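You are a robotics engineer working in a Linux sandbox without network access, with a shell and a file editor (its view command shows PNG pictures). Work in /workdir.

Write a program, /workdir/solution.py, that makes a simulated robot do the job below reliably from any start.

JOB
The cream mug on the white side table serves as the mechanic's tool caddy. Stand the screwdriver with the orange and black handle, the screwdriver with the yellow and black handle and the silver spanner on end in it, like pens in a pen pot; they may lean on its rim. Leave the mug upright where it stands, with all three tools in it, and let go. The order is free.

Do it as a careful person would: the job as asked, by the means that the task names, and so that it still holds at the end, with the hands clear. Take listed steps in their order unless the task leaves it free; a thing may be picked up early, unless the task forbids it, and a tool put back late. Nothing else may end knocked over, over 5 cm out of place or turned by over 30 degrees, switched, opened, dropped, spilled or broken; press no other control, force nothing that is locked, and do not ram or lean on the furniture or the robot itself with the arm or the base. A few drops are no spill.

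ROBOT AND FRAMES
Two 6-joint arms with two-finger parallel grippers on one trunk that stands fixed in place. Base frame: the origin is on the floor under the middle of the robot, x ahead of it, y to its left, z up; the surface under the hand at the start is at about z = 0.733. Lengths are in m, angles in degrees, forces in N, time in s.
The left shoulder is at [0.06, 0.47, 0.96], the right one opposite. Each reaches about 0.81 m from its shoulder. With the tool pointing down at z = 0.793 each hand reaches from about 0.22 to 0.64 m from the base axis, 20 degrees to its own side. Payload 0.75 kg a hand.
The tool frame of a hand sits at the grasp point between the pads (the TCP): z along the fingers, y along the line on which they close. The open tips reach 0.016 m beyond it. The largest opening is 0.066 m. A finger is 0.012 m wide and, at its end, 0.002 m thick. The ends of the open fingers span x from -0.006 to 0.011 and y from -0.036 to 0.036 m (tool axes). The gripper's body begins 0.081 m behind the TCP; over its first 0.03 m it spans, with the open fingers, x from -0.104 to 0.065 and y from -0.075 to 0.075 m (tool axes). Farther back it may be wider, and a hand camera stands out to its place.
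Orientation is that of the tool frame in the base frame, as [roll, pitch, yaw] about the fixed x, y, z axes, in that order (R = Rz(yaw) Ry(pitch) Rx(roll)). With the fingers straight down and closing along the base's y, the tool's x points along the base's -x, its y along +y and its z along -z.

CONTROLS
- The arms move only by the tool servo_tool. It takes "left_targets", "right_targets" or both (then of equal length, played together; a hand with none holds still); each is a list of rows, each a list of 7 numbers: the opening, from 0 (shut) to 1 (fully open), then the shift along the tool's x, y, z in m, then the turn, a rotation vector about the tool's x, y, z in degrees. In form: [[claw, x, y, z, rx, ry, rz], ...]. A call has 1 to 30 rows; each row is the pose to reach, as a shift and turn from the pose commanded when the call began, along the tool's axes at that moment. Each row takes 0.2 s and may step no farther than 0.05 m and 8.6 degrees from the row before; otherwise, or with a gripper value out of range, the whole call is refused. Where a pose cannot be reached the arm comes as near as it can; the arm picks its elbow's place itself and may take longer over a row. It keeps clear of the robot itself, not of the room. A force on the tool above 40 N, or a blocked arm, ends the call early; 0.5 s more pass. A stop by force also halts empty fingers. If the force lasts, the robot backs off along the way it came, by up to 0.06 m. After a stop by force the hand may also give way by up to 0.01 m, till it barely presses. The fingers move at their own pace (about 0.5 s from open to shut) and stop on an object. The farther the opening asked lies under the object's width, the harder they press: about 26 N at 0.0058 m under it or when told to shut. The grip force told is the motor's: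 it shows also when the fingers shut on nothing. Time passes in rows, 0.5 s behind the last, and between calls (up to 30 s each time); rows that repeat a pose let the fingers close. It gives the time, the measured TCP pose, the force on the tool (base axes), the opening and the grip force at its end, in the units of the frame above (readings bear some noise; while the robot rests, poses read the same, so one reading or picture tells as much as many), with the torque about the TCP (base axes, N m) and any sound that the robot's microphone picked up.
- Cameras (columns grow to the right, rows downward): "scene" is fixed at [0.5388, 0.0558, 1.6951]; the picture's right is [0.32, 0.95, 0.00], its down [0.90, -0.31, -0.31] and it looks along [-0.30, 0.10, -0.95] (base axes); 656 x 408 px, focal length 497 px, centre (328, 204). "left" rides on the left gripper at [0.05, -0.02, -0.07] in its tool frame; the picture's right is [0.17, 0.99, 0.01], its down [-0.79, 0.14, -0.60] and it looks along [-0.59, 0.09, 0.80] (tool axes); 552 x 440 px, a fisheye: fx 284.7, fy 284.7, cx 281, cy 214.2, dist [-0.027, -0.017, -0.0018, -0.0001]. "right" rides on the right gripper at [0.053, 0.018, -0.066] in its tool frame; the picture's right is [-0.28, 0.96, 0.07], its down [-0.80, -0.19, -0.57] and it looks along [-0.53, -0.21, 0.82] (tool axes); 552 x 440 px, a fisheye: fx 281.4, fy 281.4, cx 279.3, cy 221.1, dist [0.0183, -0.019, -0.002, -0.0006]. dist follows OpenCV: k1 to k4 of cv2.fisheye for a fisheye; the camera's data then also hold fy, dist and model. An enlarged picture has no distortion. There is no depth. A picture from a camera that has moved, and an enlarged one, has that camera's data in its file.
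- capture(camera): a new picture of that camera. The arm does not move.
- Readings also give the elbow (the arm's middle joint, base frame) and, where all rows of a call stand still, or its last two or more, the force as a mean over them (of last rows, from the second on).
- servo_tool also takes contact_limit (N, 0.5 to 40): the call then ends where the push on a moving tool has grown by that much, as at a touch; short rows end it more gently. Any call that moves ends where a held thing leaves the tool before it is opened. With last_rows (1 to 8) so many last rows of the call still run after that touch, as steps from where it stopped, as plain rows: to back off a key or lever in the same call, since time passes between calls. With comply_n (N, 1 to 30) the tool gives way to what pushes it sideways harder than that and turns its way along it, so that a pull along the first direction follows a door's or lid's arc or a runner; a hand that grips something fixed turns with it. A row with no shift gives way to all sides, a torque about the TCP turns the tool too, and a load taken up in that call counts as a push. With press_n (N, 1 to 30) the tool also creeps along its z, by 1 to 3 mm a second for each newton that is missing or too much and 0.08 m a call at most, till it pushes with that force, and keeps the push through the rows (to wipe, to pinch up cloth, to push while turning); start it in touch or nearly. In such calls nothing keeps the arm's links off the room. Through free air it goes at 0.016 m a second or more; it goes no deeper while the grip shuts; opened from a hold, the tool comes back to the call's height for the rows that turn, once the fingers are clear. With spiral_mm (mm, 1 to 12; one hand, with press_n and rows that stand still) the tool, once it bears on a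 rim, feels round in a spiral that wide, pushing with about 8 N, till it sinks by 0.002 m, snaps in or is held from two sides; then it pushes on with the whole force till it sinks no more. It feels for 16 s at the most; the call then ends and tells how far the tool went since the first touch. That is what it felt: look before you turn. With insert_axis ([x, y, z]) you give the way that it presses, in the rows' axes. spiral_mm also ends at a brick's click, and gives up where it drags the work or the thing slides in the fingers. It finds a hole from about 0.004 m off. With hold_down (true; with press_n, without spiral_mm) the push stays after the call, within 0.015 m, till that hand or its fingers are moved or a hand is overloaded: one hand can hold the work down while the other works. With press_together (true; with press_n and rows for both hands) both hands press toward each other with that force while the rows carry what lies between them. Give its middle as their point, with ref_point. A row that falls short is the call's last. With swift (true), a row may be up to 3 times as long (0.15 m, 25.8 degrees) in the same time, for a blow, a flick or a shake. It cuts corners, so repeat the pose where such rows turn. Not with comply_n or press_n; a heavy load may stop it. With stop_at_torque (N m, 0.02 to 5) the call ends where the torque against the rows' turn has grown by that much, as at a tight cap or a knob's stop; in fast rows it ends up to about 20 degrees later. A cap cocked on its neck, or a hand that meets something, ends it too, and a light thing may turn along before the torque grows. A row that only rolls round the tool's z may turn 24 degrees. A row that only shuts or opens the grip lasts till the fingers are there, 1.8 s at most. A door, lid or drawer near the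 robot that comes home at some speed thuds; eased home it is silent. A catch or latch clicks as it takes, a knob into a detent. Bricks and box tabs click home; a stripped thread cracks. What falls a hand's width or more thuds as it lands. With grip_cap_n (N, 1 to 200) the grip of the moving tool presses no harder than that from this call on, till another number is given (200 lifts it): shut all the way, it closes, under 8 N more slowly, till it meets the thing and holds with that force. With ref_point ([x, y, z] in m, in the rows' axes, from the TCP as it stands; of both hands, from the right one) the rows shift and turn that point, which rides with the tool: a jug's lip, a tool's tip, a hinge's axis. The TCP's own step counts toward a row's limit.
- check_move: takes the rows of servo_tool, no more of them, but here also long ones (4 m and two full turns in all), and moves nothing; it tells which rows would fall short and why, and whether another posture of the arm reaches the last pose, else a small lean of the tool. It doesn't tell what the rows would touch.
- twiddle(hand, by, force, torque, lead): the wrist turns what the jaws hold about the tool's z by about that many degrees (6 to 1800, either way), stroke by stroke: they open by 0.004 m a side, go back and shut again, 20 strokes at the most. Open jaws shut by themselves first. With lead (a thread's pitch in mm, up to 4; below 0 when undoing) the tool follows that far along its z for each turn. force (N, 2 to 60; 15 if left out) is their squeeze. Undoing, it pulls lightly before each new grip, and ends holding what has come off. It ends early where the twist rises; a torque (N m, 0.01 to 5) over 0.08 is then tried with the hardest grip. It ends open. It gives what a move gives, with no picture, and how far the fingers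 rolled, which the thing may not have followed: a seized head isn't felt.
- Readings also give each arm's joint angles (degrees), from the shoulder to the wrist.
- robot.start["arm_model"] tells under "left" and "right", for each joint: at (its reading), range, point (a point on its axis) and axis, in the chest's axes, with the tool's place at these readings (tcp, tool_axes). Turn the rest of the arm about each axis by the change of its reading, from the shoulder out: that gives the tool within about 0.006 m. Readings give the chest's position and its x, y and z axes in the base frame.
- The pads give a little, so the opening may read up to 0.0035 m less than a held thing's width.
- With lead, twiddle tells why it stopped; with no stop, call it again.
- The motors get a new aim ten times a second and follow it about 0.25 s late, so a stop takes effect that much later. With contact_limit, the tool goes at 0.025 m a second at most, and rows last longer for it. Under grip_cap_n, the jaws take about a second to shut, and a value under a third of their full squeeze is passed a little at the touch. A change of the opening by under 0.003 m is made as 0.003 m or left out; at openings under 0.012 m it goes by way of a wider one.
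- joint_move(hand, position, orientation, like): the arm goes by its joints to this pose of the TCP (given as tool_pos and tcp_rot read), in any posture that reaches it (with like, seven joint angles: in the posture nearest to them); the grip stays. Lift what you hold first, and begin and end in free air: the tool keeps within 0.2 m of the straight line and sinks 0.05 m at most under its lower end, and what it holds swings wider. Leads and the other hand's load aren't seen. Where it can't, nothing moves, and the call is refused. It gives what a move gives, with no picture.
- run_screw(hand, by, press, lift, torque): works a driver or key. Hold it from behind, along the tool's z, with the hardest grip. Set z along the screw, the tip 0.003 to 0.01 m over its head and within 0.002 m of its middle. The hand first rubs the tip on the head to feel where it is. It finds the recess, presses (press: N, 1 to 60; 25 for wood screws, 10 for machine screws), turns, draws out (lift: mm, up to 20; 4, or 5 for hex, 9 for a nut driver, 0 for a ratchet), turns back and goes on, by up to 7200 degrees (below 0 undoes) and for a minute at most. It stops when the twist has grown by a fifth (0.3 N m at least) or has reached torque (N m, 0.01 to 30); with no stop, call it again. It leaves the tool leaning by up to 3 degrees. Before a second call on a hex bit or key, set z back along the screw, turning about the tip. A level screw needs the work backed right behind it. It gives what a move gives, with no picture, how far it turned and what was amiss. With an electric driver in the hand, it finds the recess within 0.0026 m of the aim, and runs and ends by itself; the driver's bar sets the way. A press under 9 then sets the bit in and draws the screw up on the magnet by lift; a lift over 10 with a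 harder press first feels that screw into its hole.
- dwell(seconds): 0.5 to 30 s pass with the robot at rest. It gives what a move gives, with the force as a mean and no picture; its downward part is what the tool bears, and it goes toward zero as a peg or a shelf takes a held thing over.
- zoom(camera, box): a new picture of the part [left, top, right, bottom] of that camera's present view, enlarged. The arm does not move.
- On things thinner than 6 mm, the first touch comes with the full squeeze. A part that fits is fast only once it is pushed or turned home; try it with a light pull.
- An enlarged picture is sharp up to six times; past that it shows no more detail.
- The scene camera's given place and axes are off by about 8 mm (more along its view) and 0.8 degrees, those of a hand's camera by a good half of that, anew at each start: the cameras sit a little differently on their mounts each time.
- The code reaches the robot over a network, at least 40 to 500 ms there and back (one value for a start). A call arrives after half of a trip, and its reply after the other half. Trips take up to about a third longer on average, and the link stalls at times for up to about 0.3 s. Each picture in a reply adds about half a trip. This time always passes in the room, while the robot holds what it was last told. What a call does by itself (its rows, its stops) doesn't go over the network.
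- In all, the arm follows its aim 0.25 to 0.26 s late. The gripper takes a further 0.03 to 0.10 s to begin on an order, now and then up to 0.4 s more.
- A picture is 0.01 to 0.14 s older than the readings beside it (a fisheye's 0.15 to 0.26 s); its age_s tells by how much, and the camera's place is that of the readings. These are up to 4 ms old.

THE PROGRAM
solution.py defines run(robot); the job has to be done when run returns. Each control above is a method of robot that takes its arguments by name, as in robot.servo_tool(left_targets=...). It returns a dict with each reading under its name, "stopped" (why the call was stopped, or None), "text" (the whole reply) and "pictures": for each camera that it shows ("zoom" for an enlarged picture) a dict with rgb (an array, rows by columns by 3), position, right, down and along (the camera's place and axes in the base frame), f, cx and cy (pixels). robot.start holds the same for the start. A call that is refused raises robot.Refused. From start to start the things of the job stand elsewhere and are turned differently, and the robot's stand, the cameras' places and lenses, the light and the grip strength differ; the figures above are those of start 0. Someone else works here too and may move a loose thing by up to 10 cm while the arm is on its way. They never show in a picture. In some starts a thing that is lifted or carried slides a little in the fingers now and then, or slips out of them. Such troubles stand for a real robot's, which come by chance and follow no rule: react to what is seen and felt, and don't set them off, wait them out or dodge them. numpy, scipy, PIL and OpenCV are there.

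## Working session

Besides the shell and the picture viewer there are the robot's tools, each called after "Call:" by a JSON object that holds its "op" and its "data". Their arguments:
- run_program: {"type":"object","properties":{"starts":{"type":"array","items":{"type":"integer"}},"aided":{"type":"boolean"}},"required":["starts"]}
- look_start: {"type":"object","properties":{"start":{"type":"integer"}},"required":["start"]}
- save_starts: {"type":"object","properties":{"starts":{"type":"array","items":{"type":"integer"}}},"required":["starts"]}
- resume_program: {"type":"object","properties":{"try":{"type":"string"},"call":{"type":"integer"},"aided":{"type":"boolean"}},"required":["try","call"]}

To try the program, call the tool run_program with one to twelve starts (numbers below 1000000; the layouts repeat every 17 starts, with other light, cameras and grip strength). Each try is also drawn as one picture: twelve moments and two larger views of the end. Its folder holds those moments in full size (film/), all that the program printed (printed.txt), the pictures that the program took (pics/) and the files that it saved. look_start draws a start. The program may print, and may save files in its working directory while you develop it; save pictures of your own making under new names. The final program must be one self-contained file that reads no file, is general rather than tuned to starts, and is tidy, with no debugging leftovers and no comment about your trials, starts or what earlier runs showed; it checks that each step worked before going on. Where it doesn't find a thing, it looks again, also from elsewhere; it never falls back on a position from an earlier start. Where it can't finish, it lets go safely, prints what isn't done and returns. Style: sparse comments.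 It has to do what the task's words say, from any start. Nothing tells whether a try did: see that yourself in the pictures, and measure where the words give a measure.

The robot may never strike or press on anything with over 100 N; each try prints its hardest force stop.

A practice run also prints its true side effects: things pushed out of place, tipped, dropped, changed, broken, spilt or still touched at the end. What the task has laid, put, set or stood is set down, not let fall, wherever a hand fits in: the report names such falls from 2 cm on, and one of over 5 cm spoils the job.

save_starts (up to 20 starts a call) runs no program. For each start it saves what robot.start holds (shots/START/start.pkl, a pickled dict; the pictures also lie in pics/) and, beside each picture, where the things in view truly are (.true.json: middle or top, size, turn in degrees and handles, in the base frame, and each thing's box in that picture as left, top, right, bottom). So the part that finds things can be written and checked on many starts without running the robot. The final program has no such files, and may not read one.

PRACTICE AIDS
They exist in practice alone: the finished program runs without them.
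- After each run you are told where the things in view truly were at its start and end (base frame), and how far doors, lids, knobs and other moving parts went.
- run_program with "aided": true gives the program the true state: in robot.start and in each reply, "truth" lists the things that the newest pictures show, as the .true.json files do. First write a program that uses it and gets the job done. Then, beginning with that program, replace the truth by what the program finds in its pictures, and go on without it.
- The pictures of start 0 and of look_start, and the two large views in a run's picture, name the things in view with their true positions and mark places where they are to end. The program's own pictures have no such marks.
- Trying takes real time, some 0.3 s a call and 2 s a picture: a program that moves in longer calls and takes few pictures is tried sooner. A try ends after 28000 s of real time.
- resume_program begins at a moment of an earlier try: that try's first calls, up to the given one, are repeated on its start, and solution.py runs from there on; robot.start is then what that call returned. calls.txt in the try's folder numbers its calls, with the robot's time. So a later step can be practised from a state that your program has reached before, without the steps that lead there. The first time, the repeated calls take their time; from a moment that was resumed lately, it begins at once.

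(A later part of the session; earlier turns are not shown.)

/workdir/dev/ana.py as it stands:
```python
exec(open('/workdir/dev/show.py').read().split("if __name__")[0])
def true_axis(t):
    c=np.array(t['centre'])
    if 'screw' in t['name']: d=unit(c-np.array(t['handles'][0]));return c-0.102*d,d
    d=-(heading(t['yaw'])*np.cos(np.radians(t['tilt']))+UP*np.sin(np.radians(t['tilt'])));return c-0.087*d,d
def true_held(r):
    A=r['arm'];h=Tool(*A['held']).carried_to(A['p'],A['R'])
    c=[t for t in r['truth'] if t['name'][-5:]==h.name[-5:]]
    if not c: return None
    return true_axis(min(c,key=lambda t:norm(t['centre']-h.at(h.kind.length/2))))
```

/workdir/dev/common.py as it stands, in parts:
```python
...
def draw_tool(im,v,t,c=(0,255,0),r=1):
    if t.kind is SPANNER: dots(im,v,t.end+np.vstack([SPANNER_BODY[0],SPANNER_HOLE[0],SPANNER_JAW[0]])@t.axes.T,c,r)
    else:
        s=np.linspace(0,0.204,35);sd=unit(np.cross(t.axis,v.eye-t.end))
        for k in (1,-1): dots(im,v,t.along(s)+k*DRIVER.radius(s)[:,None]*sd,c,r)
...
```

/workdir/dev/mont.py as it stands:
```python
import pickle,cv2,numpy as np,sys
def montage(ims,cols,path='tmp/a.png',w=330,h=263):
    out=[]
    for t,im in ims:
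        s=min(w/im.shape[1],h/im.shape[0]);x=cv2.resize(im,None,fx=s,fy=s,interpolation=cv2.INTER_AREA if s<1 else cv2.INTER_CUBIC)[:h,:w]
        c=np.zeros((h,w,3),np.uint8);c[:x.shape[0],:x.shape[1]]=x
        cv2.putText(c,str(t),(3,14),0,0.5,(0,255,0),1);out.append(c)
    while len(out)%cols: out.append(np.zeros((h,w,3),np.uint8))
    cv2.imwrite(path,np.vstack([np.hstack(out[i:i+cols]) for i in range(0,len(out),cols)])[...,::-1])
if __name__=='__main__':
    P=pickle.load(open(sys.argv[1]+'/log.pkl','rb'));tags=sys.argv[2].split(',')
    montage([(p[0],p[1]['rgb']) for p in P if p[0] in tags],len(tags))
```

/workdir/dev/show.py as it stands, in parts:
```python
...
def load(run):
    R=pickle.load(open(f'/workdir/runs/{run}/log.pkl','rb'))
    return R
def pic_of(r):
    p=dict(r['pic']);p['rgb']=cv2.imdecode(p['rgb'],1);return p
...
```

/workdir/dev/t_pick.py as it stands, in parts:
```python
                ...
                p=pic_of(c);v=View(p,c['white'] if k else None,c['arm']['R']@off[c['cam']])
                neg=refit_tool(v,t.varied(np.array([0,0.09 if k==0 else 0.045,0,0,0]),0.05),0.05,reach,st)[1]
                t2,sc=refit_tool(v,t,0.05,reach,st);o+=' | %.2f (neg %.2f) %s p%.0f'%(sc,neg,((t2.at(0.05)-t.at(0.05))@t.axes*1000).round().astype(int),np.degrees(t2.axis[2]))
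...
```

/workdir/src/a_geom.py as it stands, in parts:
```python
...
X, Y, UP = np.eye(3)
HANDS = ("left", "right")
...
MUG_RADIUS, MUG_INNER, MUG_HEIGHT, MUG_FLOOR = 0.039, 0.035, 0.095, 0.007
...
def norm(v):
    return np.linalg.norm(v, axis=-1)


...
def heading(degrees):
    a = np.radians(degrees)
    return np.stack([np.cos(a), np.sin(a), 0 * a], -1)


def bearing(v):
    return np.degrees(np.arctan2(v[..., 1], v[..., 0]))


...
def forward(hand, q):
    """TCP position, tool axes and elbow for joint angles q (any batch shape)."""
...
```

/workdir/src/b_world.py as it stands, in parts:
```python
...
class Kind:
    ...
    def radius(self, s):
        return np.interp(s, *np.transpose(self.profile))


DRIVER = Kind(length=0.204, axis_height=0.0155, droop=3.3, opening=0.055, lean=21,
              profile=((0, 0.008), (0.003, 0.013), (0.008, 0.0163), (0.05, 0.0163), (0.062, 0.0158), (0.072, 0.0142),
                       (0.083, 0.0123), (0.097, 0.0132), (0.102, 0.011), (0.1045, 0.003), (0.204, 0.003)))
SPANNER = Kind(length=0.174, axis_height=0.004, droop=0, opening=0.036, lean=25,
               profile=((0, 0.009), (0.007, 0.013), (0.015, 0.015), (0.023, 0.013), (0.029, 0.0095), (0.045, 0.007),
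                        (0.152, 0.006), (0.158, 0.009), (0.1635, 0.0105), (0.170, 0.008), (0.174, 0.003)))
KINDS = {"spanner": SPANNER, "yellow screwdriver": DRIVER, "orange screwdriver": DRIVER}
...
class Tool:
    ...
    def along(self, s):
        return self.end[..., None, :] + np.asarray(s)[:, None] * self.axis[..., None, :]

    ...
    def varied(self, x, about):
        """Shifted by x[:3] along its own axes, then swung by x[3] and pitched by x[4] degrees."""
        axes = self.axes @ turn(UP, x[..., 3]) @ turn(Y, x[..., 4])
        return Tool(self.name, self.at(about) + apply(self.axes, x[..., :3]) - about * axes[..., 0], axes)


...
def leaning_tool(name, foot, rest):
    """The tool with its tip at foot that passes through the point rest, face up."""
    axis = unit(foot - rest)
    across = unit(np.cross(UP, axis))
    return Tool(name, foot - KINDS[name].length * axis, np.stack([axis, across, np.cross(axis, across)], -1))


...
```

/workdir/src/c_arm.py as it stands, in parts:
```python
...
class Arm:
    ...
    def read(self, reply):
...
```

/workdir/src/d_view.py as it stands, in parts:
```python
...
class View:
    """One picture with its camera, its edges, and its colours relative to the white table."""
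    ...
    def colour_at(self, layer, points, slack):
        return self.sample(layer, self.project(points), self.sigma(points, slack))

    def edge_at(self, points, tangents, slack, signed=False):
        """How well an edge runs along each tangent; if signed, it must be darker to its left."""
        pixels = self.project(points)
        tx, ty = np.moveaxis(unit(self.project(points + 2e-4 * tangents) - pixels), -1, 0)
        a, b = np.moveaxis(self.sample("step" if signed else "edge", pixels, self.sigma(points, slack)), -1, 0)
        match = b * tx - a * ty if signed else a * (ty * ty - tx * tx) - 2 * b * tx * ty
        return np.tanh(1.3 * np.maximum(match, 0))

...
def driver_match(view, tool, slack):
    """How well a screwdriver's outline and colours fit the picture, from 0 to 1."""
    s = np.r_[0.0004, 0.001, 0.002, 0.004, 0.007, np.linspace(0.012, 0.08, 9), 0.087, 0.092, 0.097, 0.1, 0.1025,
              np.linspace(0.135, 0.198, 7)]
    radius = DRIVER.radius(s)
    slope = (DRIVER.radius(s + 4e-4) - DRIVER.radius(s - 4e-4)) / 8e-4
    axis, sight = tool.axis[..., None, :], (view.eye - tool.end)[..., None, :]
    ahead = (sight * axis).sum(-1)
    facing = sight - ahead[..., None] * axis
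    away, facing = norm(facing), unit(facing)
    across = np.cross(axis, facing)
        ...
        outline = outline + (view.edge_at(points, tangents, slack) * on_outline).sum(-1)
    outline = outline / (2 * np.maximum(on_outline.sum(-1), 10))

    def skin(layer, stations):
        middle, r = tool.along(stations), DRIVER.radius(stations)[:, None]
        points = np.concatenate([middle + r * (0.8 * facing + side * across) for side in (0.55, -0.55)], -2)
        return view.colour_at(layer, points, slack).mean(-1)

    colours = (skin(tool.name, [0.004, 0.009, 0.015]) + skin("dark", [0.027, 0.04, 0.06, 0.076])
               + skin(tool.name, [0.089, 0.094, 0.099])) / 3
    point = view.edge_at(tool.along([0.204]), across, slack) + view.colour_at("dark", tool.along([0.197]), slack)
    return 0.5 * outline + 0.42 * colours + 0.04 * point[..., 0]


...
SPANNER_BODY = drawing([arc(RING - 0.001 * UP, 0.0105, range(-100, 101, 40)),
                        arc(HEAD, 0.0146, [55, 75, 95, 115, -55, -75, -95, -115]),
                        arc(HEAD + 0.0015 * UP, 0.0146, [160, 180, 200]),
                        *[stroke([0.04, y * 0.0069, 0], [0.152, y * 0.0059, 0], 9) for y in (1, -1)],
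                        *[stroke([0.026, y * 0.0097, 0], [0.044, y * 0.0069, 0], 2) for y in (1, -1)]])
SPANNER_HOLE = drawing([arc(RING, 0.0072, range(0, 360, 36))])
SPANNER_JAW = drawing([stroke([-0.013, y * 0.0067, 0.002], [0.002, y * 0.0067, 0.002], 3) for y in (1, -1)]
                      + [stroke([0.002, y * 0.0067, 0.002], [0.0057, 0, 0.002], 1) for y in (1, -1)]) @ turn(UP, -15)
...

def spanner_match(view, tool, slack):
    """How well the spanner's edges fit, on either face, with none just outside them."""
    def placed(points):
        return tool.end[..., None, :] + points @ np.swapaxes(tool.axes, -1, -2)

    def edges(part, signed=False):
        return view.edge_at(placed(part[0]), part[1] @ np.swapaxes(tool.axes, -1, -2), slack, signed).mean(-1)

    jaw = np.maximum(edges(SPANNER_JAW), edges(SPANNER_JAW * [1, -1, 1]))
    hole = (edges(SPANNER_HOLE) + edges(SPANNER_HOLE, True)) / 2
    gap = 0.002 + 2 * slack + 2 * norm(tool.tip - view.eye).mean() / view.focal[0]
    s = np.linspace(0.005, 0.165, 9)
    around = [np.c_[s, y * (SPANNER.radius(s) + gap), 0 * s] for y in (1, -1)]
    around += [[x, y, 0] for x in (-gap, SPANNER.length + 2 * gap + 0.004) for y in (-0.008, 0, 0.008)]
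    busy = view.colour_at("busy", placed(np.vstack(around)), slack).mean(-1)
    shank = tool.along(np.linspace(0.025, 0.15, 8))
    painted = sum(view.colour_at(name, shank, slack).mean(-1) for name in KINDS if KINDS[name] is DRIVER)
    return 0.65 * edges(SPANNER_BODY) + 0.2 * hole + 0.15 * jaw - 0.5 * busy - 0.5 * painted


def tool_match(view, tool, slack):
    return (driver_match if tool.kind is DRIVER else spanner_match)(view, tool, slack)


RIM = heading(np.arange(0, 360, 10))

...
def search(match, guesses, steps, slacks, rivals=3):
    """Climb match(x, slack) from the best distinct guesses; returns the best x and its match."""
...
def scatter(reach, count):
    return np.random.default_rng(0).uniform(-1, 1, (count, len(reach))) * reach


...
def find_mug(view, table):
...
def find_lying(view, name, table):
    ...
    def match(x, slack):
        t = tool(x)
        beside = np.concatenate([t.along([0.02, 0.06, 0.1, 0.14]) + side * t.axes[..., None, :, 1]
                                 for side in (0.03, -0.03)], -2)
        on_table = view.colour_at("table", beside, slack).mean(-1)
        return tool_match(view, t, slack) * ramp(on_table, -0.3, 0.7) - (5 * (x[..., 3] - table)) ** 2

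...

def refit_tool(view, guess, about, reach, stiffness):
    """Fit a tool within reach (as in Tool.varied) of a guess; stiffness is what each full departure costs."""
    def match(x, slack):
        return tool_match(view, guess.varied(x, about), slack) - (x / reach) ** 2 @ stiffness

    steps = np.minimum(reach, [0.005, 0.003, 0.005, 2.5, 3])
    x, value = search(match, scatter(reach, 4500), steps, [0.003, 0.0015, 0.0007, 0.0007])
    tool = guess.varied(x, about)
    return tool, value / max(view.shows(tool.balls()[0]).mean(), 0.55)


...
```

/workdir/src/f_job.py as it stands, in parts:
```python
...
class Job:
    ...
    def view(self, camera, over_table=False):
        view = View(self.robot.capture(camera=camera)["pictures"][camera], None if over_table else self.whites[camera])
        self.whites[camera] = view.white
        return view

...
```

View /workdir/tmp/a.png

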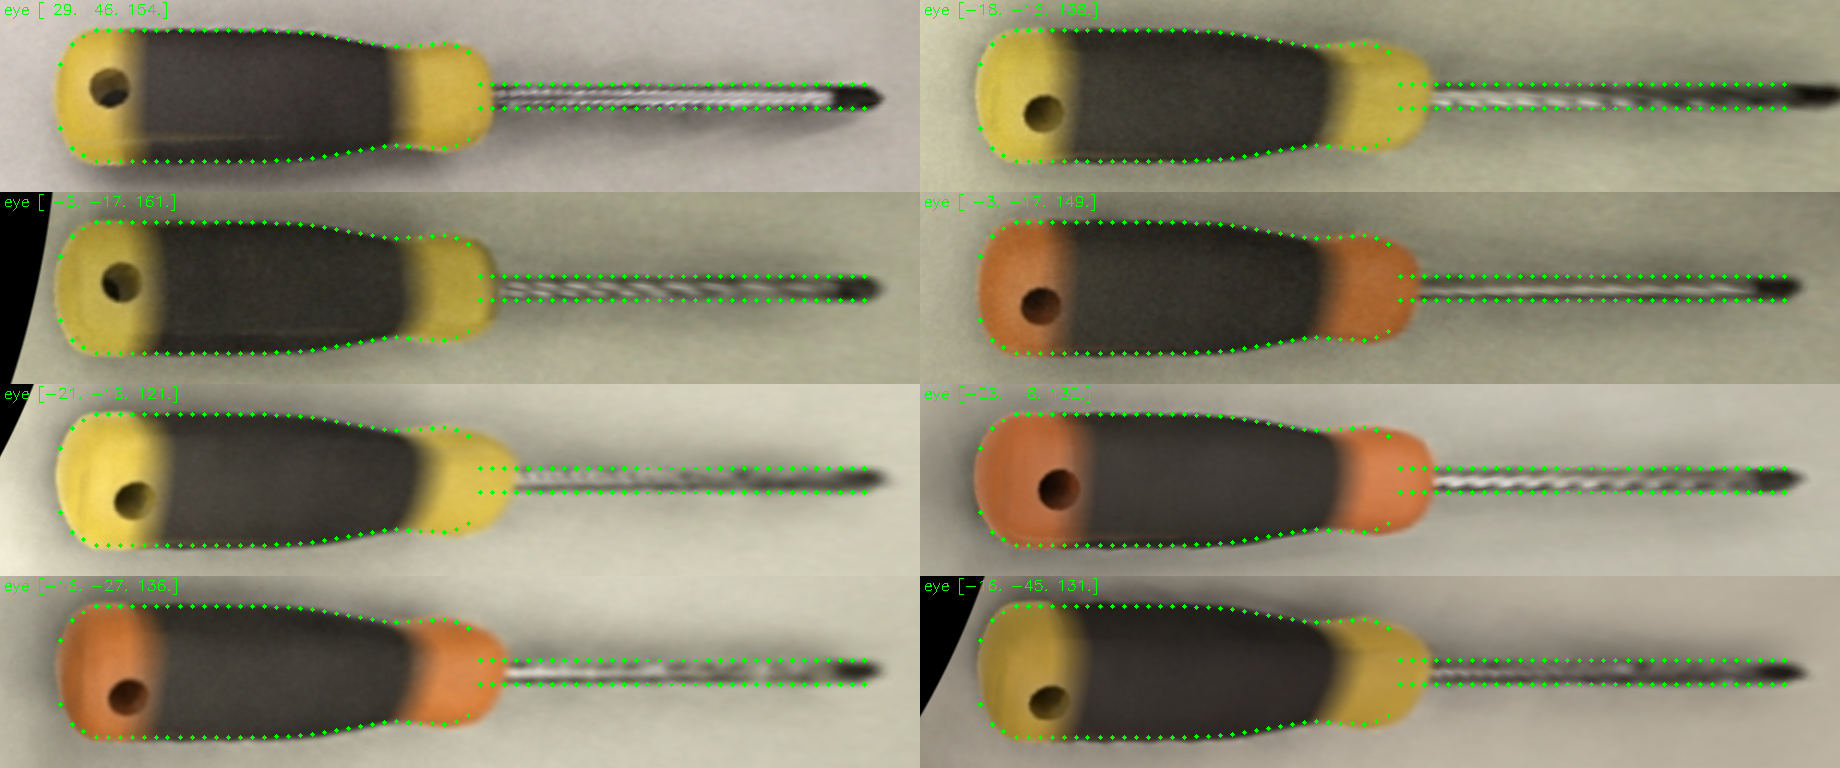

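```bash
cd /workdir && python - <<'E'
s=open('src/b_world.py').read()
s=s.replace('''profile=((0, 0.008), (0.003, 0.013), (0.008, 0.0163), (0.05, 0.0163), (0.062, 0.0158), (0.072, 0.0142),
                       (0.083, 0.0123), (0.097, 0.0132), (0.102, 0.011), (0.1045, 0.003), (0.204, 0.003)))''','''profile=((0, 0.008), (0.003, 0.013), (0.008, 0.016), (0.049, 0.016), (0.061, 0.0155), (0.07, 0.014),
                       (0.081, 0.012), (0.095, 0.013), (0.1, 0.011), (0.1025, 0.003), (0.204, 0.003)))''')
open('src/b_world.py','w').write(s)
s=open('src/d_view.py').read()
s=s.replace("np.linspace(0.012, 0.08, 9), 0.087, 0.092, 0.097, 0.1, 0.1025,","np.linspace(0.012, 0.078, 9), 0.085, 0.09, 0.095, 0.098, 0.1005,").replace("[0.027, 0.04, 0.06, 0.076]","[0.026, 0.04, 0.058, 0.074]").replace("[0.089, 0.094, 0.099]","[0.087, 0.092, 0.097]")
s=s.replace('''def refit_tool(''','''def find_standing(view, name, mug):
    """Fit a tool with its tip on the mug's floor; x[:2] is the tip's place and x[2:] where it passes the rim."""
    def tool(x):
        foot, rest = x[..., :2] @ [X, Y] + MUG_FLOOR * UP, x[..., 2:] @ [X, Y] + MUG_HEIGHT * UP
        return leaning_tool(name, mug + foot, mug + rest)

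    def match(x, slack):
        outside = np.maximum(norm(x[..., :2]), norm(x[..., 2:])) - MUG_INNER
        return tool_match(view, tool(x), slack) - 30 * np.maximum(outside, 0)

    x, value = search(match, scatter(np.full(4, MUG_INNER), 12000), [0.004, 0.004, 0.002, 0.002], [0.003, 0.0015, 0.0008], 5)
    return tool(x), value


def refit_tool(''')
open('src/d_view.py','w').write(s)
E
cat > dev/t_stand.py <<'E'
exec(open('/workdir/dev/ana.py').read())
ims=[]
def true_state(T):
    m=np.array([t for t in T if t['name']=='rod pot'][0]['top']);names=iter(['yellow screwdriver','orange screwdriver']);o={}
    for t in T:
        if t['name']=='spanner' or 'screw' in t['name']:
            n='spanner' if t['name']=='spanner' else next(names);o[n]=(t['centre'][2]>m[2]+0.04,true_axis(t))
    return o
for run in sys.argv[1:]:
    R=load(run);prev=None
    for r in R:
        if r['cam']=='scene' and r['kind']=='capture':
            S=true_state(r['truth']);key=[v[0] for v in S.values()]
            if key==prev: continue
            prev=key;v=View(pic_of(r));mug,mv=find_mug(v,0.733);z=pic_of(R[r['i']+1]);vz=View(z,v.white);im=z['rgb'].copy();o=f"{run[2:3]}_{run[9:]}:{r['i']} mug %.2f"%mv
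            for n in KINDS:
                t,sc=find_standing(vz,n,mug);_,ls=find_lying(v,n,0.733)
                if n not in S: continue
                o+=' | %s %s S%.2f L%.2f'%(n[:3],'IN ' if S[n][0] else 'out',sc,ls)
                if S[n][0]: o+=' e%.0f'%(1000*norm(t.end-S[n][1][0]));draw_tool(im,vz,t,r=2)
            print(o,flush=True)
            if any(key): ims.append((o[:8],im))
montage(ims,7,'/workdir/tmp/a.png',w=270,h=270)
E
time python dev/t_stand.py 006_start{4,8,9} 007_start{0,1,5,7,13}
```

```text
6_4:0 mug 0.85 | spa out S0.36 L0.69 | yel out S0.44 L0.74 | ora out S0.44 L0.82
6_4:14 mug 0.74 | spa IN  S0.29 L0.36 e111 | yel out S0.58 L0.74 | ora out S0.58 L0.82
6_4:28 mug 0.59 | spa IN  S0.34 L0.35 e55 | yel IN  S0.85 L0.58 e19 | ora out S0.57 L0.84
6_4:42 mug 0.46 | spa IN  S0.24 L0.36 e77 | yel IN  S0.81 L0.35 e18 | ora IN  S0.85 L0.54 e24
6_8:0 mug 0.85 | spa out S0.37 L0.58 | yel out S0.45 L0.77 | ora out S0.45 L0.79
6_8:18 mug 0.78 | spa IN  S0.23 L0.30 e66 | yel out S0.57 L0.76 | ora out S0.57 L0.78
6_8:32 mug 0.61 | spa IN  S0.22 L0.30 e81 | yel IN  S0.87 L0.55 e25 | ora out S0.61 L0.78
6_8:58 mug 0.49 | spa IN  S0.20 L0.31 e81 | yel IN  S0.85 L0.42 e26 | ora IN  S0.80 L0.64 e35
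6_9:0 mug 0.83 | spa out S0.29 L0.73 | yel out S0.44 L0.87 | ora out S0.44 L0.87
6_9:18 mug 0.78 | spa IN  S0.51 L0.26 e34 | yel out S0.51 L0.87 | ora out S0.51 L0.87
6_9:32 mug 0.62 | spa IN  S0.39 L0.26 e34 | yel IN  S0.82 L0.60 e23 | ora out S0.60 L0.87
6_9:46 mug 0.45 | spa IN  S0.36 L0.25 e36 | yel IN  S0.80 L0.33 e24 | ora IN  S0.79 L0.44 e24
7_0:0 mug 0.76 | spa out S0.33 L0.63 | yel out S0.47 L0.83 | ora out S0.47 L0.82
7_0:43 mug 0.68 | spa IN  S0.43 L0.26 e8 | yel out S0.53 L0.83 | ora out S0.53 L0.82
7_0:67 mug 0.62 | spa IN  S0.32 L0.24 e69 | yel IN  S0.77 L0.55 e10 | ora out S0.54 L0.82
7_1:0 mug 0.82 | spa out S0.16 L0.71 | yel out S0.35 L0.83 | ora out S0.35 L0.82
7_1:14 mug 0.78 | spa IN  S0.55 L0.26 e13 | yel out S0.47 L0.83 | ora out S0.47 L0.82
7_1:28 mug 0.65 | spa IN  S0.48 L0.25 e13 | yel IN  S0.87 L0.55 e15 | ora out S0.60 L0.82
7_1:47 mug 0.46 | spa IN  S0.36 L0.25 e11 | yel IN  S0.86 L0.43 e15 | ora IN  S0.82 L0.43 e14
7_5:0 mug 0.78 | spa out S0.26 L0.70 | yel out S0.37 L0.82 | ora out S0.37 L0.85
7_5:43 mug 0.69 | spa IN  S0.58 L0.31 e99 | yel out S0.43 L0.82 | ora out S0.52 L0.85
7_5:57 mug 0.59 | spa IN  S0.30 L0.30 e72 | yel IN  S0.88 L0.58 e12 | ora out S0.61 L0.85
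7_5:71 mug 0.52 | spa IN  S0.33 L0.30 e43 | yel IN  S0.81 L0.56 e11 | ora IN  S0.78 L0.35 e14
7_7:0 mug 0.85 | spa out S0.26 L0.66 | yel out S0.50 L0.75 | ora out S0.50 L0.83
7_7:29 mug 0.72 | spa IN  S0.42 L0.26 e72 | yel out S0.57 L0.74 | ora out S0.57 L0.84
7_7:52 mug 0.62 | spa IN  S0.38 L0.28 e13 | yel IN  S0.82 L0.58 e15 | ora out S0.58 L0.84
7_7:66 mug 0.42 | spa IN  S0.32 L0.29 e76 | yel IN  S0.81 L0.39 e13 | ora IN  S0.79 L0.52 e22
7_13:0 mug 0.83 | spa out S0.35 L0.71 | yel out S0.41 L0.81 | ora out S0.41 L0.81
7_13:42 mug 0.78 | spa IN  S0.47 L0.28 e19 | yel out S0.54 L0.81 | ora out S0.54 L0.81
real	0m38.102s
user	0m38.142s
sys	0m0.182s
```

View /workdir/tmp/a.png

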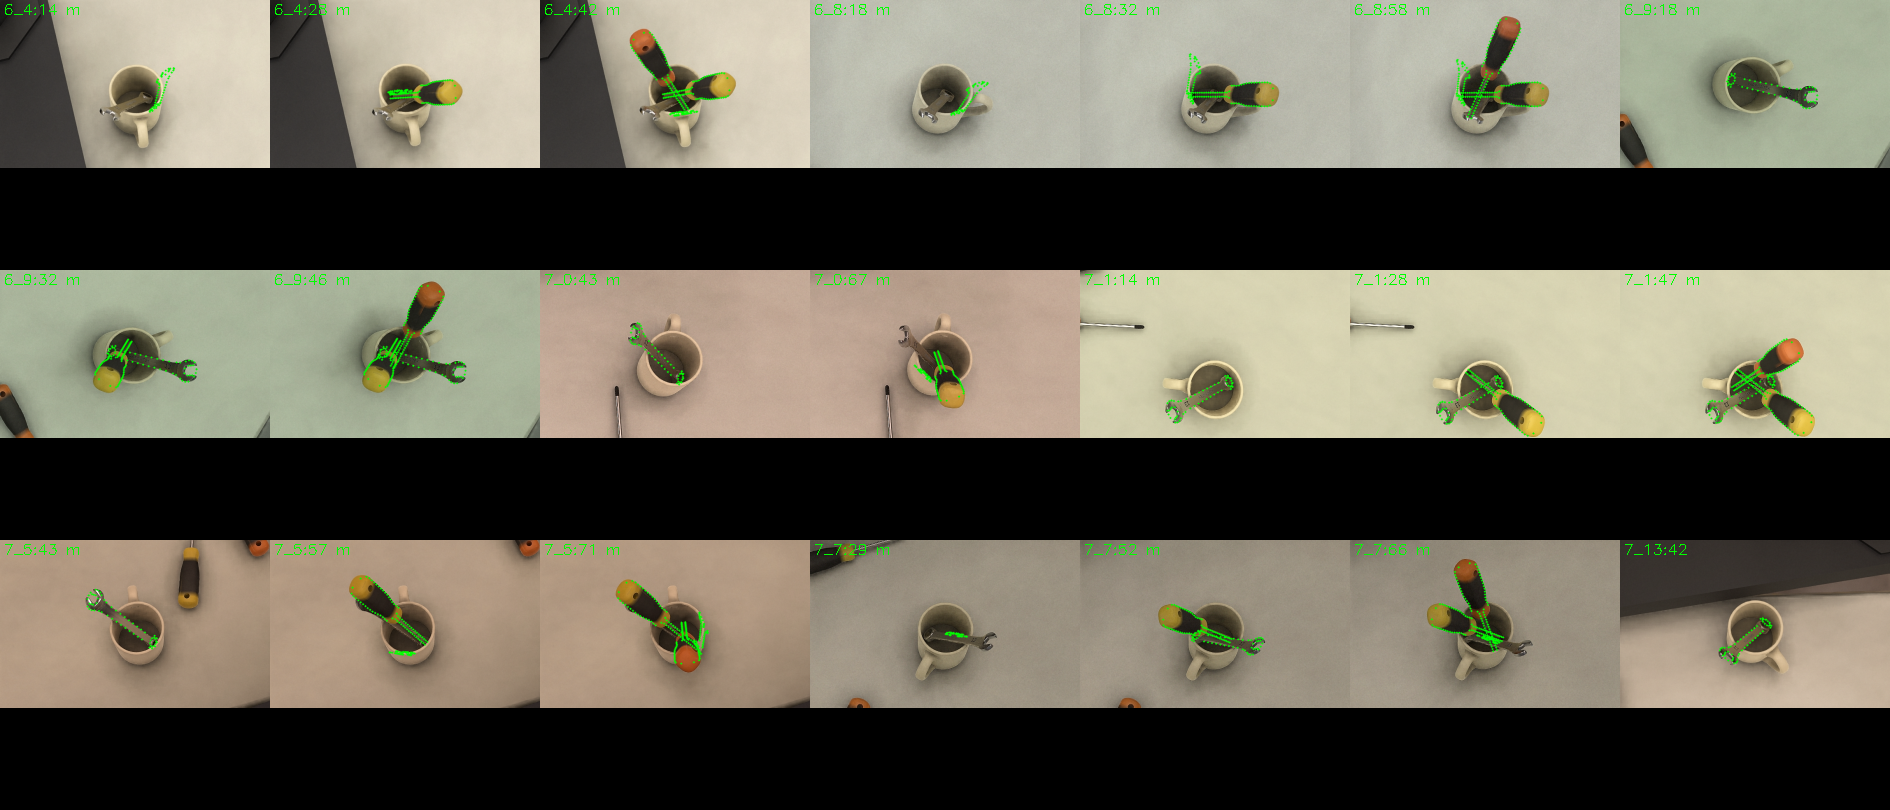

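```bash
cd /workdir && python - <<'E'
s=open('src/d_view.py').read()
a=s.index("def spanner_match(");b=s.index("RIM = heading")
s=s[:a]+'''def spanner_match(view, tool, slack, on_table):
    """How well the spanner's edges fit, on either face; on the table there must be none just outside them."""
    def placed(points):
        return tool.end[..., None, :] + points @ np.swapaxes(tool.axes, -1, -2)

    def edges(part, signed=False):
        return view.edge_at(placed(part[0]), part[1] @ np.swapaxes(tool.axes, -1, -2), slack, signed).mean(-1)

    jaw = np.maximum(edges(SPANNER_JAW), edges(SPANNER_JAW * [1, -1, 1]))
    hole = (edges(SPANNER_HOLE) + edges(SPANNER_HOLE, on_table)) / 2
    shank = tool.along(np.linspace(0.025, 0.15, 8))
    painted = sum(view.colour_at(name, shank, slack).mean(-1) for name in KINDS if KINDS[name] is DRIVER)
    match = 0.65 * edges(SPANNER_BODY) + 0.2 * hole + 0.15 * jaw - 0.5 * painted
    if not on_table:
        return match
    gap = 0.002 + 2 * slack + 2 * norm(tool.tip - view.eye).mean() / view.focal[0]
    s = np.linspace(0.005, 0.165, 9)
    around = [np.c_[s, y * (SPANNER.radius(s) + gap), 0 * s] for y in (1, -1)]
    around += [[x, y, 0] for x in (-gap, SPANNER.length + 2 * gap + 0.004) for y in (-0.008, 0, 0.008)]
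    return match - 0.5 * view.colour_at("busy", placed(np.vstack(around)), slack).mean(-1)


def tool_match(view, tool, slack, on_table):
    return driver_match(view, tool, slack) if tool.kind is DRIVER else spanner_match(view, tool, slack, on_table)


'''+s[b:]
s=s.replace("return tool_match(view, t, slack) * ramp","return tool_match(view, t, slack, True) * ramp")
s=s.replace('''        outside = np.maximum(norm(x[..., :2]), norm(x[..., 2:])) - MUG_INNER
        return tool_match(view, tool(x), slack) - 30 * np.maximum(outside, 0)
''','''        foot, rest = x[..., :2], x[..., 2:]
        outside = np.maximum(np.maximum(norm(foot), norm(rest)) - MUG_INNER, 0)
        value = tool_match(view, tool(x), slack, False) - 30 * outside
        if KINDS[name] is DRIVER:
            return value
        # The spanner is faint in the mug: it must also lean on the rim and cover it there.
        out = heading(bearing(rest)[..., None] + [-5, 0, 5])
        rim = view.edge_at(mug + MUG_HEIGHT * UP + MUG_INNER * out, np.cross(UP, out), 0.0015, signed=True).mean(-1)
        upright = np.maximum(0.031 - norm(rest), 0) + np.maximum(0.05 - norm(rest - foot), 0)
        return value - 0.3 * rim - 30 * upright
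''')
s=s.replace("def refit_tool(view, guess, about, reach, stiffness):","def refit_tool(view, guess, about, reach, stiffness, on_table):").replace("tool_match(view, guess.varied(x, about), slack) -","tool_match(view, guess.varied(x, about), slack, on_table) -")
open('src/d_view.py','w').write(s)
E
sed -i 's/reach,st)/reach,st,True)/g' dev/t_pick.py; sed -i "s/w=270,h=270/w=270,h=170/" dev/t_stand.py
time python dev/t_stand.py 006_start{4,8,9} 007_start{0,1,5,7,13,2,3,6,10,11,12,14} | cut -d'|' -f1,2 | paste - - 
```

```text
6_4:0 mug 0.85 | spa out S0.15 L0.69 	6_4:14 mug 0.74 | spa IN  S0.55 L0.36 e20 
6_4:28 mug 0.59 | spa IN  S0.53 L0.35 e22 	6_4:42 mug 0.46 | spa IN  S0.59 L0.36 e21 
6_8:0 mug 0.85 | spa out S0.13 L0.58 	6_8:18 mug 0.78 | spa IN  S0.64 L0.30 e24 
6_8:32 mug 0.61 | spa IN  S0.37 L0.30 e25 	6_8:58 mug 0.49 | spa IN  S0.37 L0.31 e24 
6_9:0 mug 0.83 | spa out S0.04 L0.73 	6_9:18 mug 0.78 | spa IN  S0.60 L0.26 e33 
6_9:32 mug 0.62 | spa IN  S0.49 L0.26 e33 	6_9:46 mug 0.45 | spa IN  S0.43 L0.25 e32 
7_0:0 mug 0.76 | spa out S0.31 L0.63 	7_0:43 mug 0.68 | spa IN  S0.57 L0.26 e7 
7_0:67 mug 0.62 | spa IN  S0.40 L0.24 e11 	7_1:0 mug 0.82 | spa out S-0.02 L0.71 
7_1:14 mug 0.78 | spa IN  S0.67 L0.26 e12 	7_1:28 mug 0.65 | spa IN  S0.63 L0.25 e14 
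7_1:47 mug 0.46 | spa IN  S0.60 L0.25 e12 	7_5:0 mug 0.78 | spa out S0.16 L0.70 
7_5:43 mug 0.69 | spa IN  S0.70 L0.31 e100 	7_5:57 mug 0.59 | spa IN  S0.39 L0.30 e98 
7_5:71 mug 0.52 | spa IN  S0.26 L0.30 e96 	7_7:0 mug 0.85 | spa out S0.12 L0.66 
7_7:29 mug 0.72 | spa IN  S0.71 L0.26 e12 	7_7:52 mug 0.62 | spa IN  S0.57 L0.28 e13 
7_7:66 mug 0.42 | spa IN  S0.61 L0.29 e17 	7_13:0 mug 0.83 | spa out S0.04 L0.71 
7_13:42 mug 0.78 | spa IN  S0.75 L0.28 e15 	7_2:0 mug 0.85 | spa out S0.03 L0.76 
7_3:0 mug 0.68 | spa out S0.11 L0.63 	7_6:0 mug 0.74 | spa out S-0.03 L0.74 
7_10:0 mug 0.85 | spa out S0.06 L0.68 	7_11:0 mug 0.85 | spa out S0.11 L0.67 
7_12:0 mug 0.82 | spa out S0.03 L0.66 	7_14:0 mug 0.86 | spa out S0.17 L0.67 
real	0m45.870s
user	0m45.972s
sys	0m0.159s
```

View /workdir/tmp/a.png

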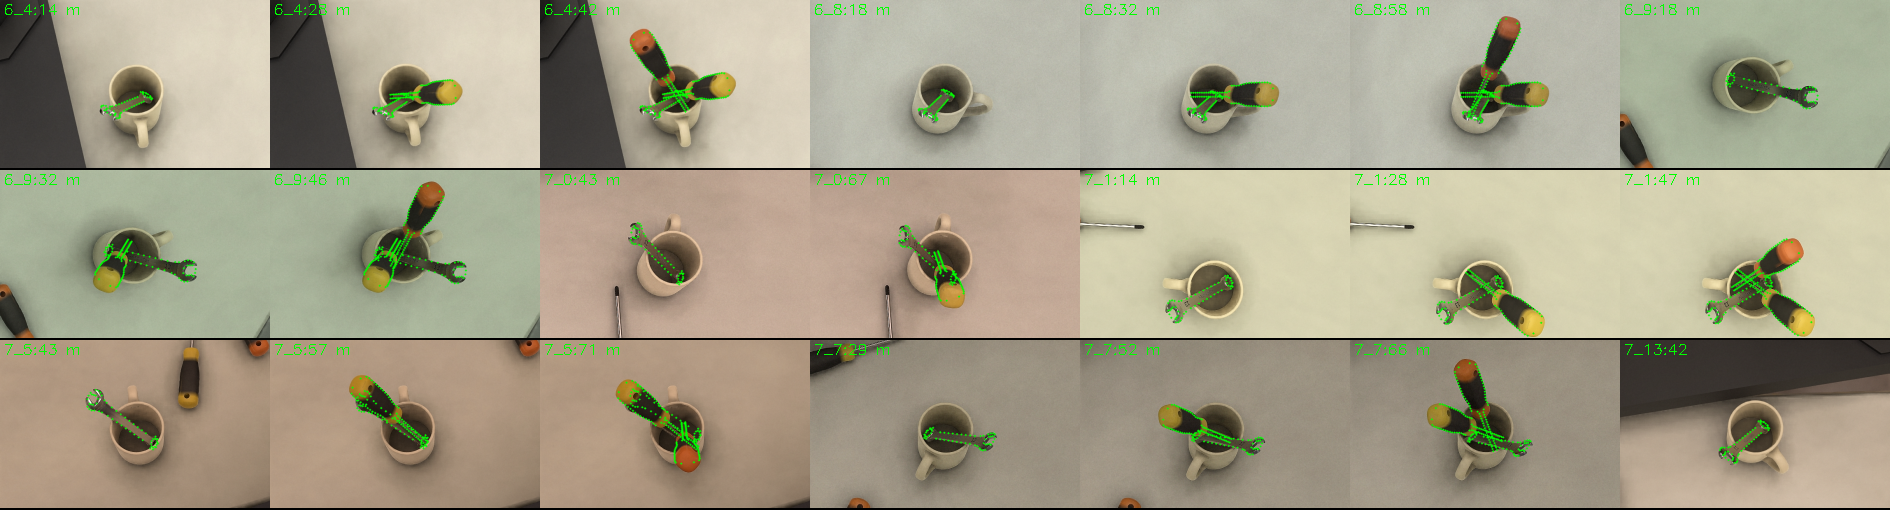

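```bash
cd /workdir && awk '$1>=106 && $1<=141' runs/007_start5/log.txt | grep -v "pic \|lying" | cut -c1-170; echo ...; awk '$1>=186' runs/007_start5/log.txt | grep "INSERT\|way\|TRUE\|rim\|press\|grip" | cut -c1-190
```

```text
 106.6   line left [465.9 338.9 793.8] err [ -5.1  -2.5 -13.5] q [-16  38  91  -6  64 153] F [0.8, 0.0, -10.6] w 0.0147
 106.6     fit spanne 0.44 moved [-1.4  6.6 -5.8] hand [ 4.3  6.6 16.6] tip [-107.3   13.4   57.1]
 106.6 INSERT left
 106.6   way cost 0.0 az 40 lean 40 entry tip [ -1.5  -1.3 108. ] seated tip [-16.1 -13.5   0. ]
 110.0   travel left [-59   6  95  44  88  80] err [-0.2  5.8 -6.5] w 0.0144
 110.0       TRUE mug [373. 181. 733.] | spa tip [ 25  76 201] lean 34 to -149
 110.0     fit spanne 0.50 moved [-1.7  0.5 -1.1] hand [ 6.3  7.  17.1] tip [-104.4   12.5   60.4]
 110.0     rim 0.27 change [ 0.8 11.2 -8.2] rim [365.3 194.6 819.8] tilt [-2.2 -4.7]
 112.4   line left [ 383.8  218.2 1036.8] err [ 1.2 -0.6  3.9] q [-59   8  96  48  83  73] F [-7.0, 11.1, -3.1] w 0.0144
 115.0   line left [383.8 218.2 956.8] err [ 0.2  0.6 -0.8] q [-59  14 105  50  74  63] F [-0.2, -1.0, 5.2] w 0.0144
 115.0       TRUE mug [373. 181. 733.] | spa tip [ 37  56 104] lean 31 to -142
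 115.0     fit spanne 0.51 moved [ 0.2 -0.3 -0.4] hand [ 6.2  6.8 17.5] tip [-104.4   11.7   61.3]
 115.0     rim 0.15 change [ 6.3 -8.7 -3.6] rim [371.6 185.9 816.1] tilt [-3.  -5.7]
 117.2   line left [389.2 207.8 947.7] err [ 2.4 -2.2  1.4] q [-59  17 102  51  73  60] F [-6.1, 11.6, 1.9] w 0.0144
 119.3   line left [381.9 201.7 893.7] err [ 0.1  2.7 -1.2] q [-60  23 106  53  68  52] F [1.1, -0.8, 5.9] w 0.0144
 119.3       TRUE mug [373. 181. 733.] | spa tip [31 40 36] lean 26 to -139
 122.0   line left [382.  204.4 992.5] err [-1.7 -0.9 -1.1] q [-60  13  99  49  80  66] F [2.4, -1.7, -9.7] w 0.0144
 122.0 LAY left
 127.0   travel left [-22  35  88 -13  53  76] err [ 1.1  4.2 -1.8] w 0.0144
 128.5   line left [500.  257.6 757.8] err [-2.5 -1.  -0.4] q [-22  41  88 -14  48  78] F [-6.3, 2.4, 5.1] w 0.0144
 131.3   press moved [  0.7  -0.7 -14.7] F [-13.9, 5.3, 9.0] z 742.7
 134.2   grip (0.036,) 0.0363 z 742.9
 135.9   line left [499.1 256.1 802.9] err [ -1.4   0.4 -11.9] q [-22  38  87 -13  53  76] F [0.4, -0.3, -8.9] w 0.0363
 135.9 SURVEY
 140.4   travel left [ 40 -30 100   0 100   0] err [-2.4 -0.7 -6.1] w 0.0363
 140.4       TRUE mug [373. 181. 733.]
 140.4     mug 0.77 [365.3 183.4 729.8]
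 140.4     handle -12
 140.4 PICK left spanner s0.055 A pitch 11 roll 0 sw 0
...
 186.1 INSERT left
 186.1   way cost 0.0 az 40 lean 40 entry tip [ -1.5  -1.3 108. ] seated tip [-16.1 -13.5   0. ]
 190.2       TRUE mug [373. 181. 733.] | spa tip [ 23  74 208] lean 37 to -151
 190.2     rim 0.30 change [ 13.6  -1.1 -11.4] rim [378.2 182.3 816.6] tilt [ 0.3 -2.1]
 195.2       TRUE mug [373. 181. 733.] | spa tip [ 54  42 106] lean 35 to -149
 195.2     rim 0.14 change [0. 0. 0.] rim [378.2 182.3 816.6] tilt [ 0.3 -2.1]
 198.8       TRUE mug [369. 178. 744.] | spa tip [54 43 54] lean 46 to -146
 198.8     rim -0.01 change [0. 0. 0.] rim [378.2 182.3 816.6] tilt [ 0.3 -2.1]
 204.6   press moved [-0.1  0.  -0.2] F [0.4, 4.4, 6.3] z 862.1
 204.6       TRUE mug [343. 162. 733.] | spa tip [79 61 33] lean 48 to -147
 213.1   grip (0.045,) 0.0456 z 861.9
 213.1       TRUE mug [342. 162. 733.] | spa tip [53 49  3] lean 36 to -135
 215.5       TRUE mug [342. 162. 733.] | spa tip [53 49  3] lean 36 to -135
 222.1       TRUE mug [342. 162. 733.] | spa tip [53 49  3] lean 36 to -135
 236.7   press moved [-0.7  1.1 -8.1] F [-5.4, 4.2, 13.0] z 746.0
 238.9   grip (0.0,) 0.0321 z 744.2
 240.6 INSERT left
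 240.6   way cost 0.0 az 40 lean 40 entry tip [ -1.5  -1.3 108. ] seated tip [-16.1 -13.5   0. ]
 246.2       TRUE mug [342. 162. 733.] | cro tip [-80  45 193] lean 29 to 33 | spa tip [53 49  3] lean 36 to -135
 246.2     rim 0.30 change [ 6.3  2.6 -9.6] rim [340.1 167.1 818.4] tilt [-1. -4.]
 251.6       TRUE mug [342. 162. 733.] | cro tip [-18  -7  91] lean 27 to 42 | spa tip [53 49  3] lean 36 to -135
 251.6     rim 0.22 change [ 9.1 -0.6  0.9] rim [349.3 166.5 819.3] tilt [-1.8 -1.8]
 255.9       TRUE mug [342. 162. 733.] | cro tip [-20 -13  35] lean 29 to 41 | spa tip [53 49  3] lean 36 to -135
 255.9     rim 0.21 change [ 0.3 -2.7 -4.6] rim [349.6 163.7 814.7] tilt [-4.3 -1. ]
 261.8   press moved [ 0.1  0.  -0.1] F [3.0, 2.0, 6.7] z 889.8
 261.8       TRUE mug [342. 162. 733.] | cro tip [-27 -31   8] lean 34 to 42 | spa tip [52 50  2] lean 35 to -134
 265.4   grip (0.0615,) 0.0615 z 889.7
 265.4       TRUE mug [342. 162. 733.] | cro tip [-27 -32   8] lean 35 to 43 | spa tip [52 50  2] lean 35 to -134
 267.7       TRUE mug [342. 162. 733.] | cro tip [-27 -32   8] lean 35 to 43 | spa tip [52 50  2] lean 35 to -134
 274.3       TRUE mug [342. 162. 733.] | cro tip [-27 -32   8] lean 35 to 43 | spa tip [52 50  2] lean 35 to -134
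 287.8   press moved [ 0.4  0.5 -6.8] F [2.5, 3.3, 11.9] z 742.3
 290.1   grip (0.0,) 0.0324 z 741.3
 291.8 INSERT right
 291.8   way cost 1.0 az 94 lean 175 entry tip [  1.2  -9.1 108. ] seated tip [ 20.1 -10.8   0. ]
 296.6       TRUE mug [342. 162. 733.] | cro tip [-27 -32   8] lean 35 to 43 | cro tip [ 33 -13 204] lean 15 to 157 | spa tip [52 50  2] lean 35 to -134
 296.6     rim 0.43 change [ -4.9  -4.1 -20.6] rim [329.2 160.8 807.4] tilt [-1.4 -5.2]
 302.0       TRUE mug [342. 162. 733.] | cro tip [-27 -32   8] lean 35 to 43 | cro tip [  5 -26 103] lean 21 to 157 | spa tip [52 50  2] lean 35 to -134
 302.0     rim 0.29 change [-5.6  3.8  6.2] rim [323.6 164.6 813.6] tilt [-1.8 -5.5]
 306.2       TRUE mug [342. 162. 733.] | cro tip [-27 -32   8] lean 35 to 43 | cro tip [ 12 -25  48] lean 22 to 155 | spa tip [52 50  2] lean 35 to -134
 306.2     rim 0.24 change [-0.9 -1.6 -1.4] rim [322.7 162.9 812.3] tilt [-1.3 -5.7]
 311.8   press moved [  0.3   0.2 -15.4] F [-8.4, -14.7, 8.2] z 871.9
 311.8       TRUE mug [342. 162. 733.] | cro tip [-31 -28   8] lean 35 to 43 | cro tip [ 23 -24   0] lean 23 to 156 | spa tip [51 50  2] lean 35 to -135
 314.9   grip (0.0615,) 0.0618 z 870.9
 314.9       TRUE mug [342. 162. 733.] | cro tip [-31 -27   8] lean 35 to 43 | cro tip [ 32 -25   1] lean 31 to 160 | spa tip [50 50  2] lean 35 to -135
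 317.3       TRUE mug [342. 162. 733.] | cro tip [-32 -25   8] lean 35 to 41 | cro tip [ 31 -25   1] lean 31 to 162 | spa tip [50 50  2] lean 35 to -135
 322.8       TRUE mug [342. 162. 733.] | cro tip [-32 -25   8] lean 35 to 41 | cro tip [ 31 -25   1] lean 31 to 162 | spa tip [50 50  2] lean 35 to -135
```

```bash
cd /workdir && head -5 runs/007_start13/log.txt | cut -c1-250; head -4 runs/007_start13/calls.txt | cut -c1-400; cat > tmp/st.py <<'E'
exec(open('/workdir/dev/common.py').read())
for i in range(20):
    s=pickle.load(open(f'shots/{i}/start.pkl','rb'));print(i,*[(np.round(s[h+'_tool_pos'],2).tolist(),np.delete(s[h+'_joint angles'],2).round().astype(int).tolist()) for h in HANDS])
print(forward('left',np.radians([40,-30,100,0,100,0]))[0])
E
python tmp/st.py
```

```text
   3.3   STOP joint_move stopped (right hand): the force on the tool passed its limit at 40 N (the readings are from after the stop); the commanded pose is now the measured on
   3.3 SURVEY
   7.8   travel right [-40 -30 100   0 100   0] err [-1.5  4.1 -1.5] w 0.066
   7.8   pic 0 survey capture scene
   7.8       TRUE mug [240. 229. 748.]
1 2.0 s joint_move
2 3.3 s joint_move
3 7.8 s servo_tool
4 7.9 s capture
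0 ([0.32, 0.45, 1.05], [5, -18, 111, 0, 87, 5]) ([0.29, 0.01, 1.04], [64, 46, 22, 0, 113, 64])
1 ([0.4, 0.21, 0.98], [37, 16, 85, 0, 80, 37]) ([0.4, -0.12, 0.96], [46, 27, 70, 0, 84, 46])
2 ([0.35, 0.46, 0.98], [2, -10, 117, 0, 73, 2]) ([0.29, 0.03, 0.92], [65, 44, 50, 0, 87, 65])
3 ([0.41, 0.3, 1.03], [26, 6, 87, 0, 87, 26]) ([0.35, -0.05, 1.01], [55, 32, 53, 0, 96, 55])
4 ([0.3, 0.35, 1.04], [26, -17, 112, 0, 86, 26]) ([0.29, 0.04, 0.93], [66, 46, 43, 0, 91, 66])
5 ([0.39, 0.31, 1.04], [26, 2, 92, 0, 87, 26]) ([0.35, -0.06, 1.0], [55, 30, 59, 0, 92, 55])
6 ([0.29, 0.04, 1.04], [62, 27, 56, 0, 98, 62]) ([0.39, -0.24, 0.97], [35, 10, 94, 0, 76, 35])
7 ([0.38, 0.44, 0.94], [6, -3, 117, 0, 67, 6]) ([0.29, -0.02, 1.05], [63, 32, 46, 0, 103, 63])
8 ([0.44, 0.37, 1.04], [15, 8, 83, 0, 90, 15]) ([0.35, -0.04, 0.97], [56, 35, 57, 0, 90, 56])
9 ([0.41, 0.3, 0.99], [26, 8, 94, 0, 79, 26]) ([0.4, -0.11, 0.95], [46, 30, 68, 0, 83, 46])
10 ([0.34, 0.47, 0.99], [0, -14, 118, 0, 76, 0]) ([0.29, 0.03, 0.92], [66, 45, 47, 0, 89, 66])
11 ([0.4, 0.3, 1.0], [26, 5, 96, 0, 80, 26]) ([0.35, -0.01, 1.0], [58, 46, 30, 0, 105, 57])
12 ([0.36, 0.22, 1.06], [40, 7, 82, 0, 92, 40]) ([0.29, -0.04, 0.93], [62, 28, 75, 0, 77, 62])
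13 ([0.42, 0.34, 0.97], [20, 7, 99, 0, 75, 20]) ([0.35, -0.01, 0.99], [57, 46, 32, 0, 103, 57])
14 ([0.4, 0.24, 1.01], [34, 11, 85, 0, 85, 34]) ([0.35, -0.06, 0.96], [55, 32, 63, 0, 86, 55])
15 ([0.33, 0.48, 1.01], [-1, -16, 118, 0, 79, -1]) ([0.29, 0.03, 0.93], [66, 46, 43, 0, 92, 66])
16 ([0.41, 0.24, 1.02], [33, 12, 81, 0, 87, 33]) ([0.34, -0.09, 1.0], [54, 24, 67, 0, 90, 54])
17 ([0.36, 0.46, 0.98], [2, -8, 115, 0, 73, 2]) ([0.41, -0.56, 0.92], [-14, 8, 109, 0, 66, -14])
18 ([0.34, 0.24, 1.05], [39, 1, 91, 0, 89, 39]) ([0.35, -0.07, 1.0], [54, 29, 59, 0, 93, 54])
19 ([0.36, 0.34, 0.95], [23, -1, 114, 0, 68, 23]) ([0.29, 0.0, 0.92], [64, 38, 61, 0, 82, 64])
[0.2271 0.6102 1.1555]
```

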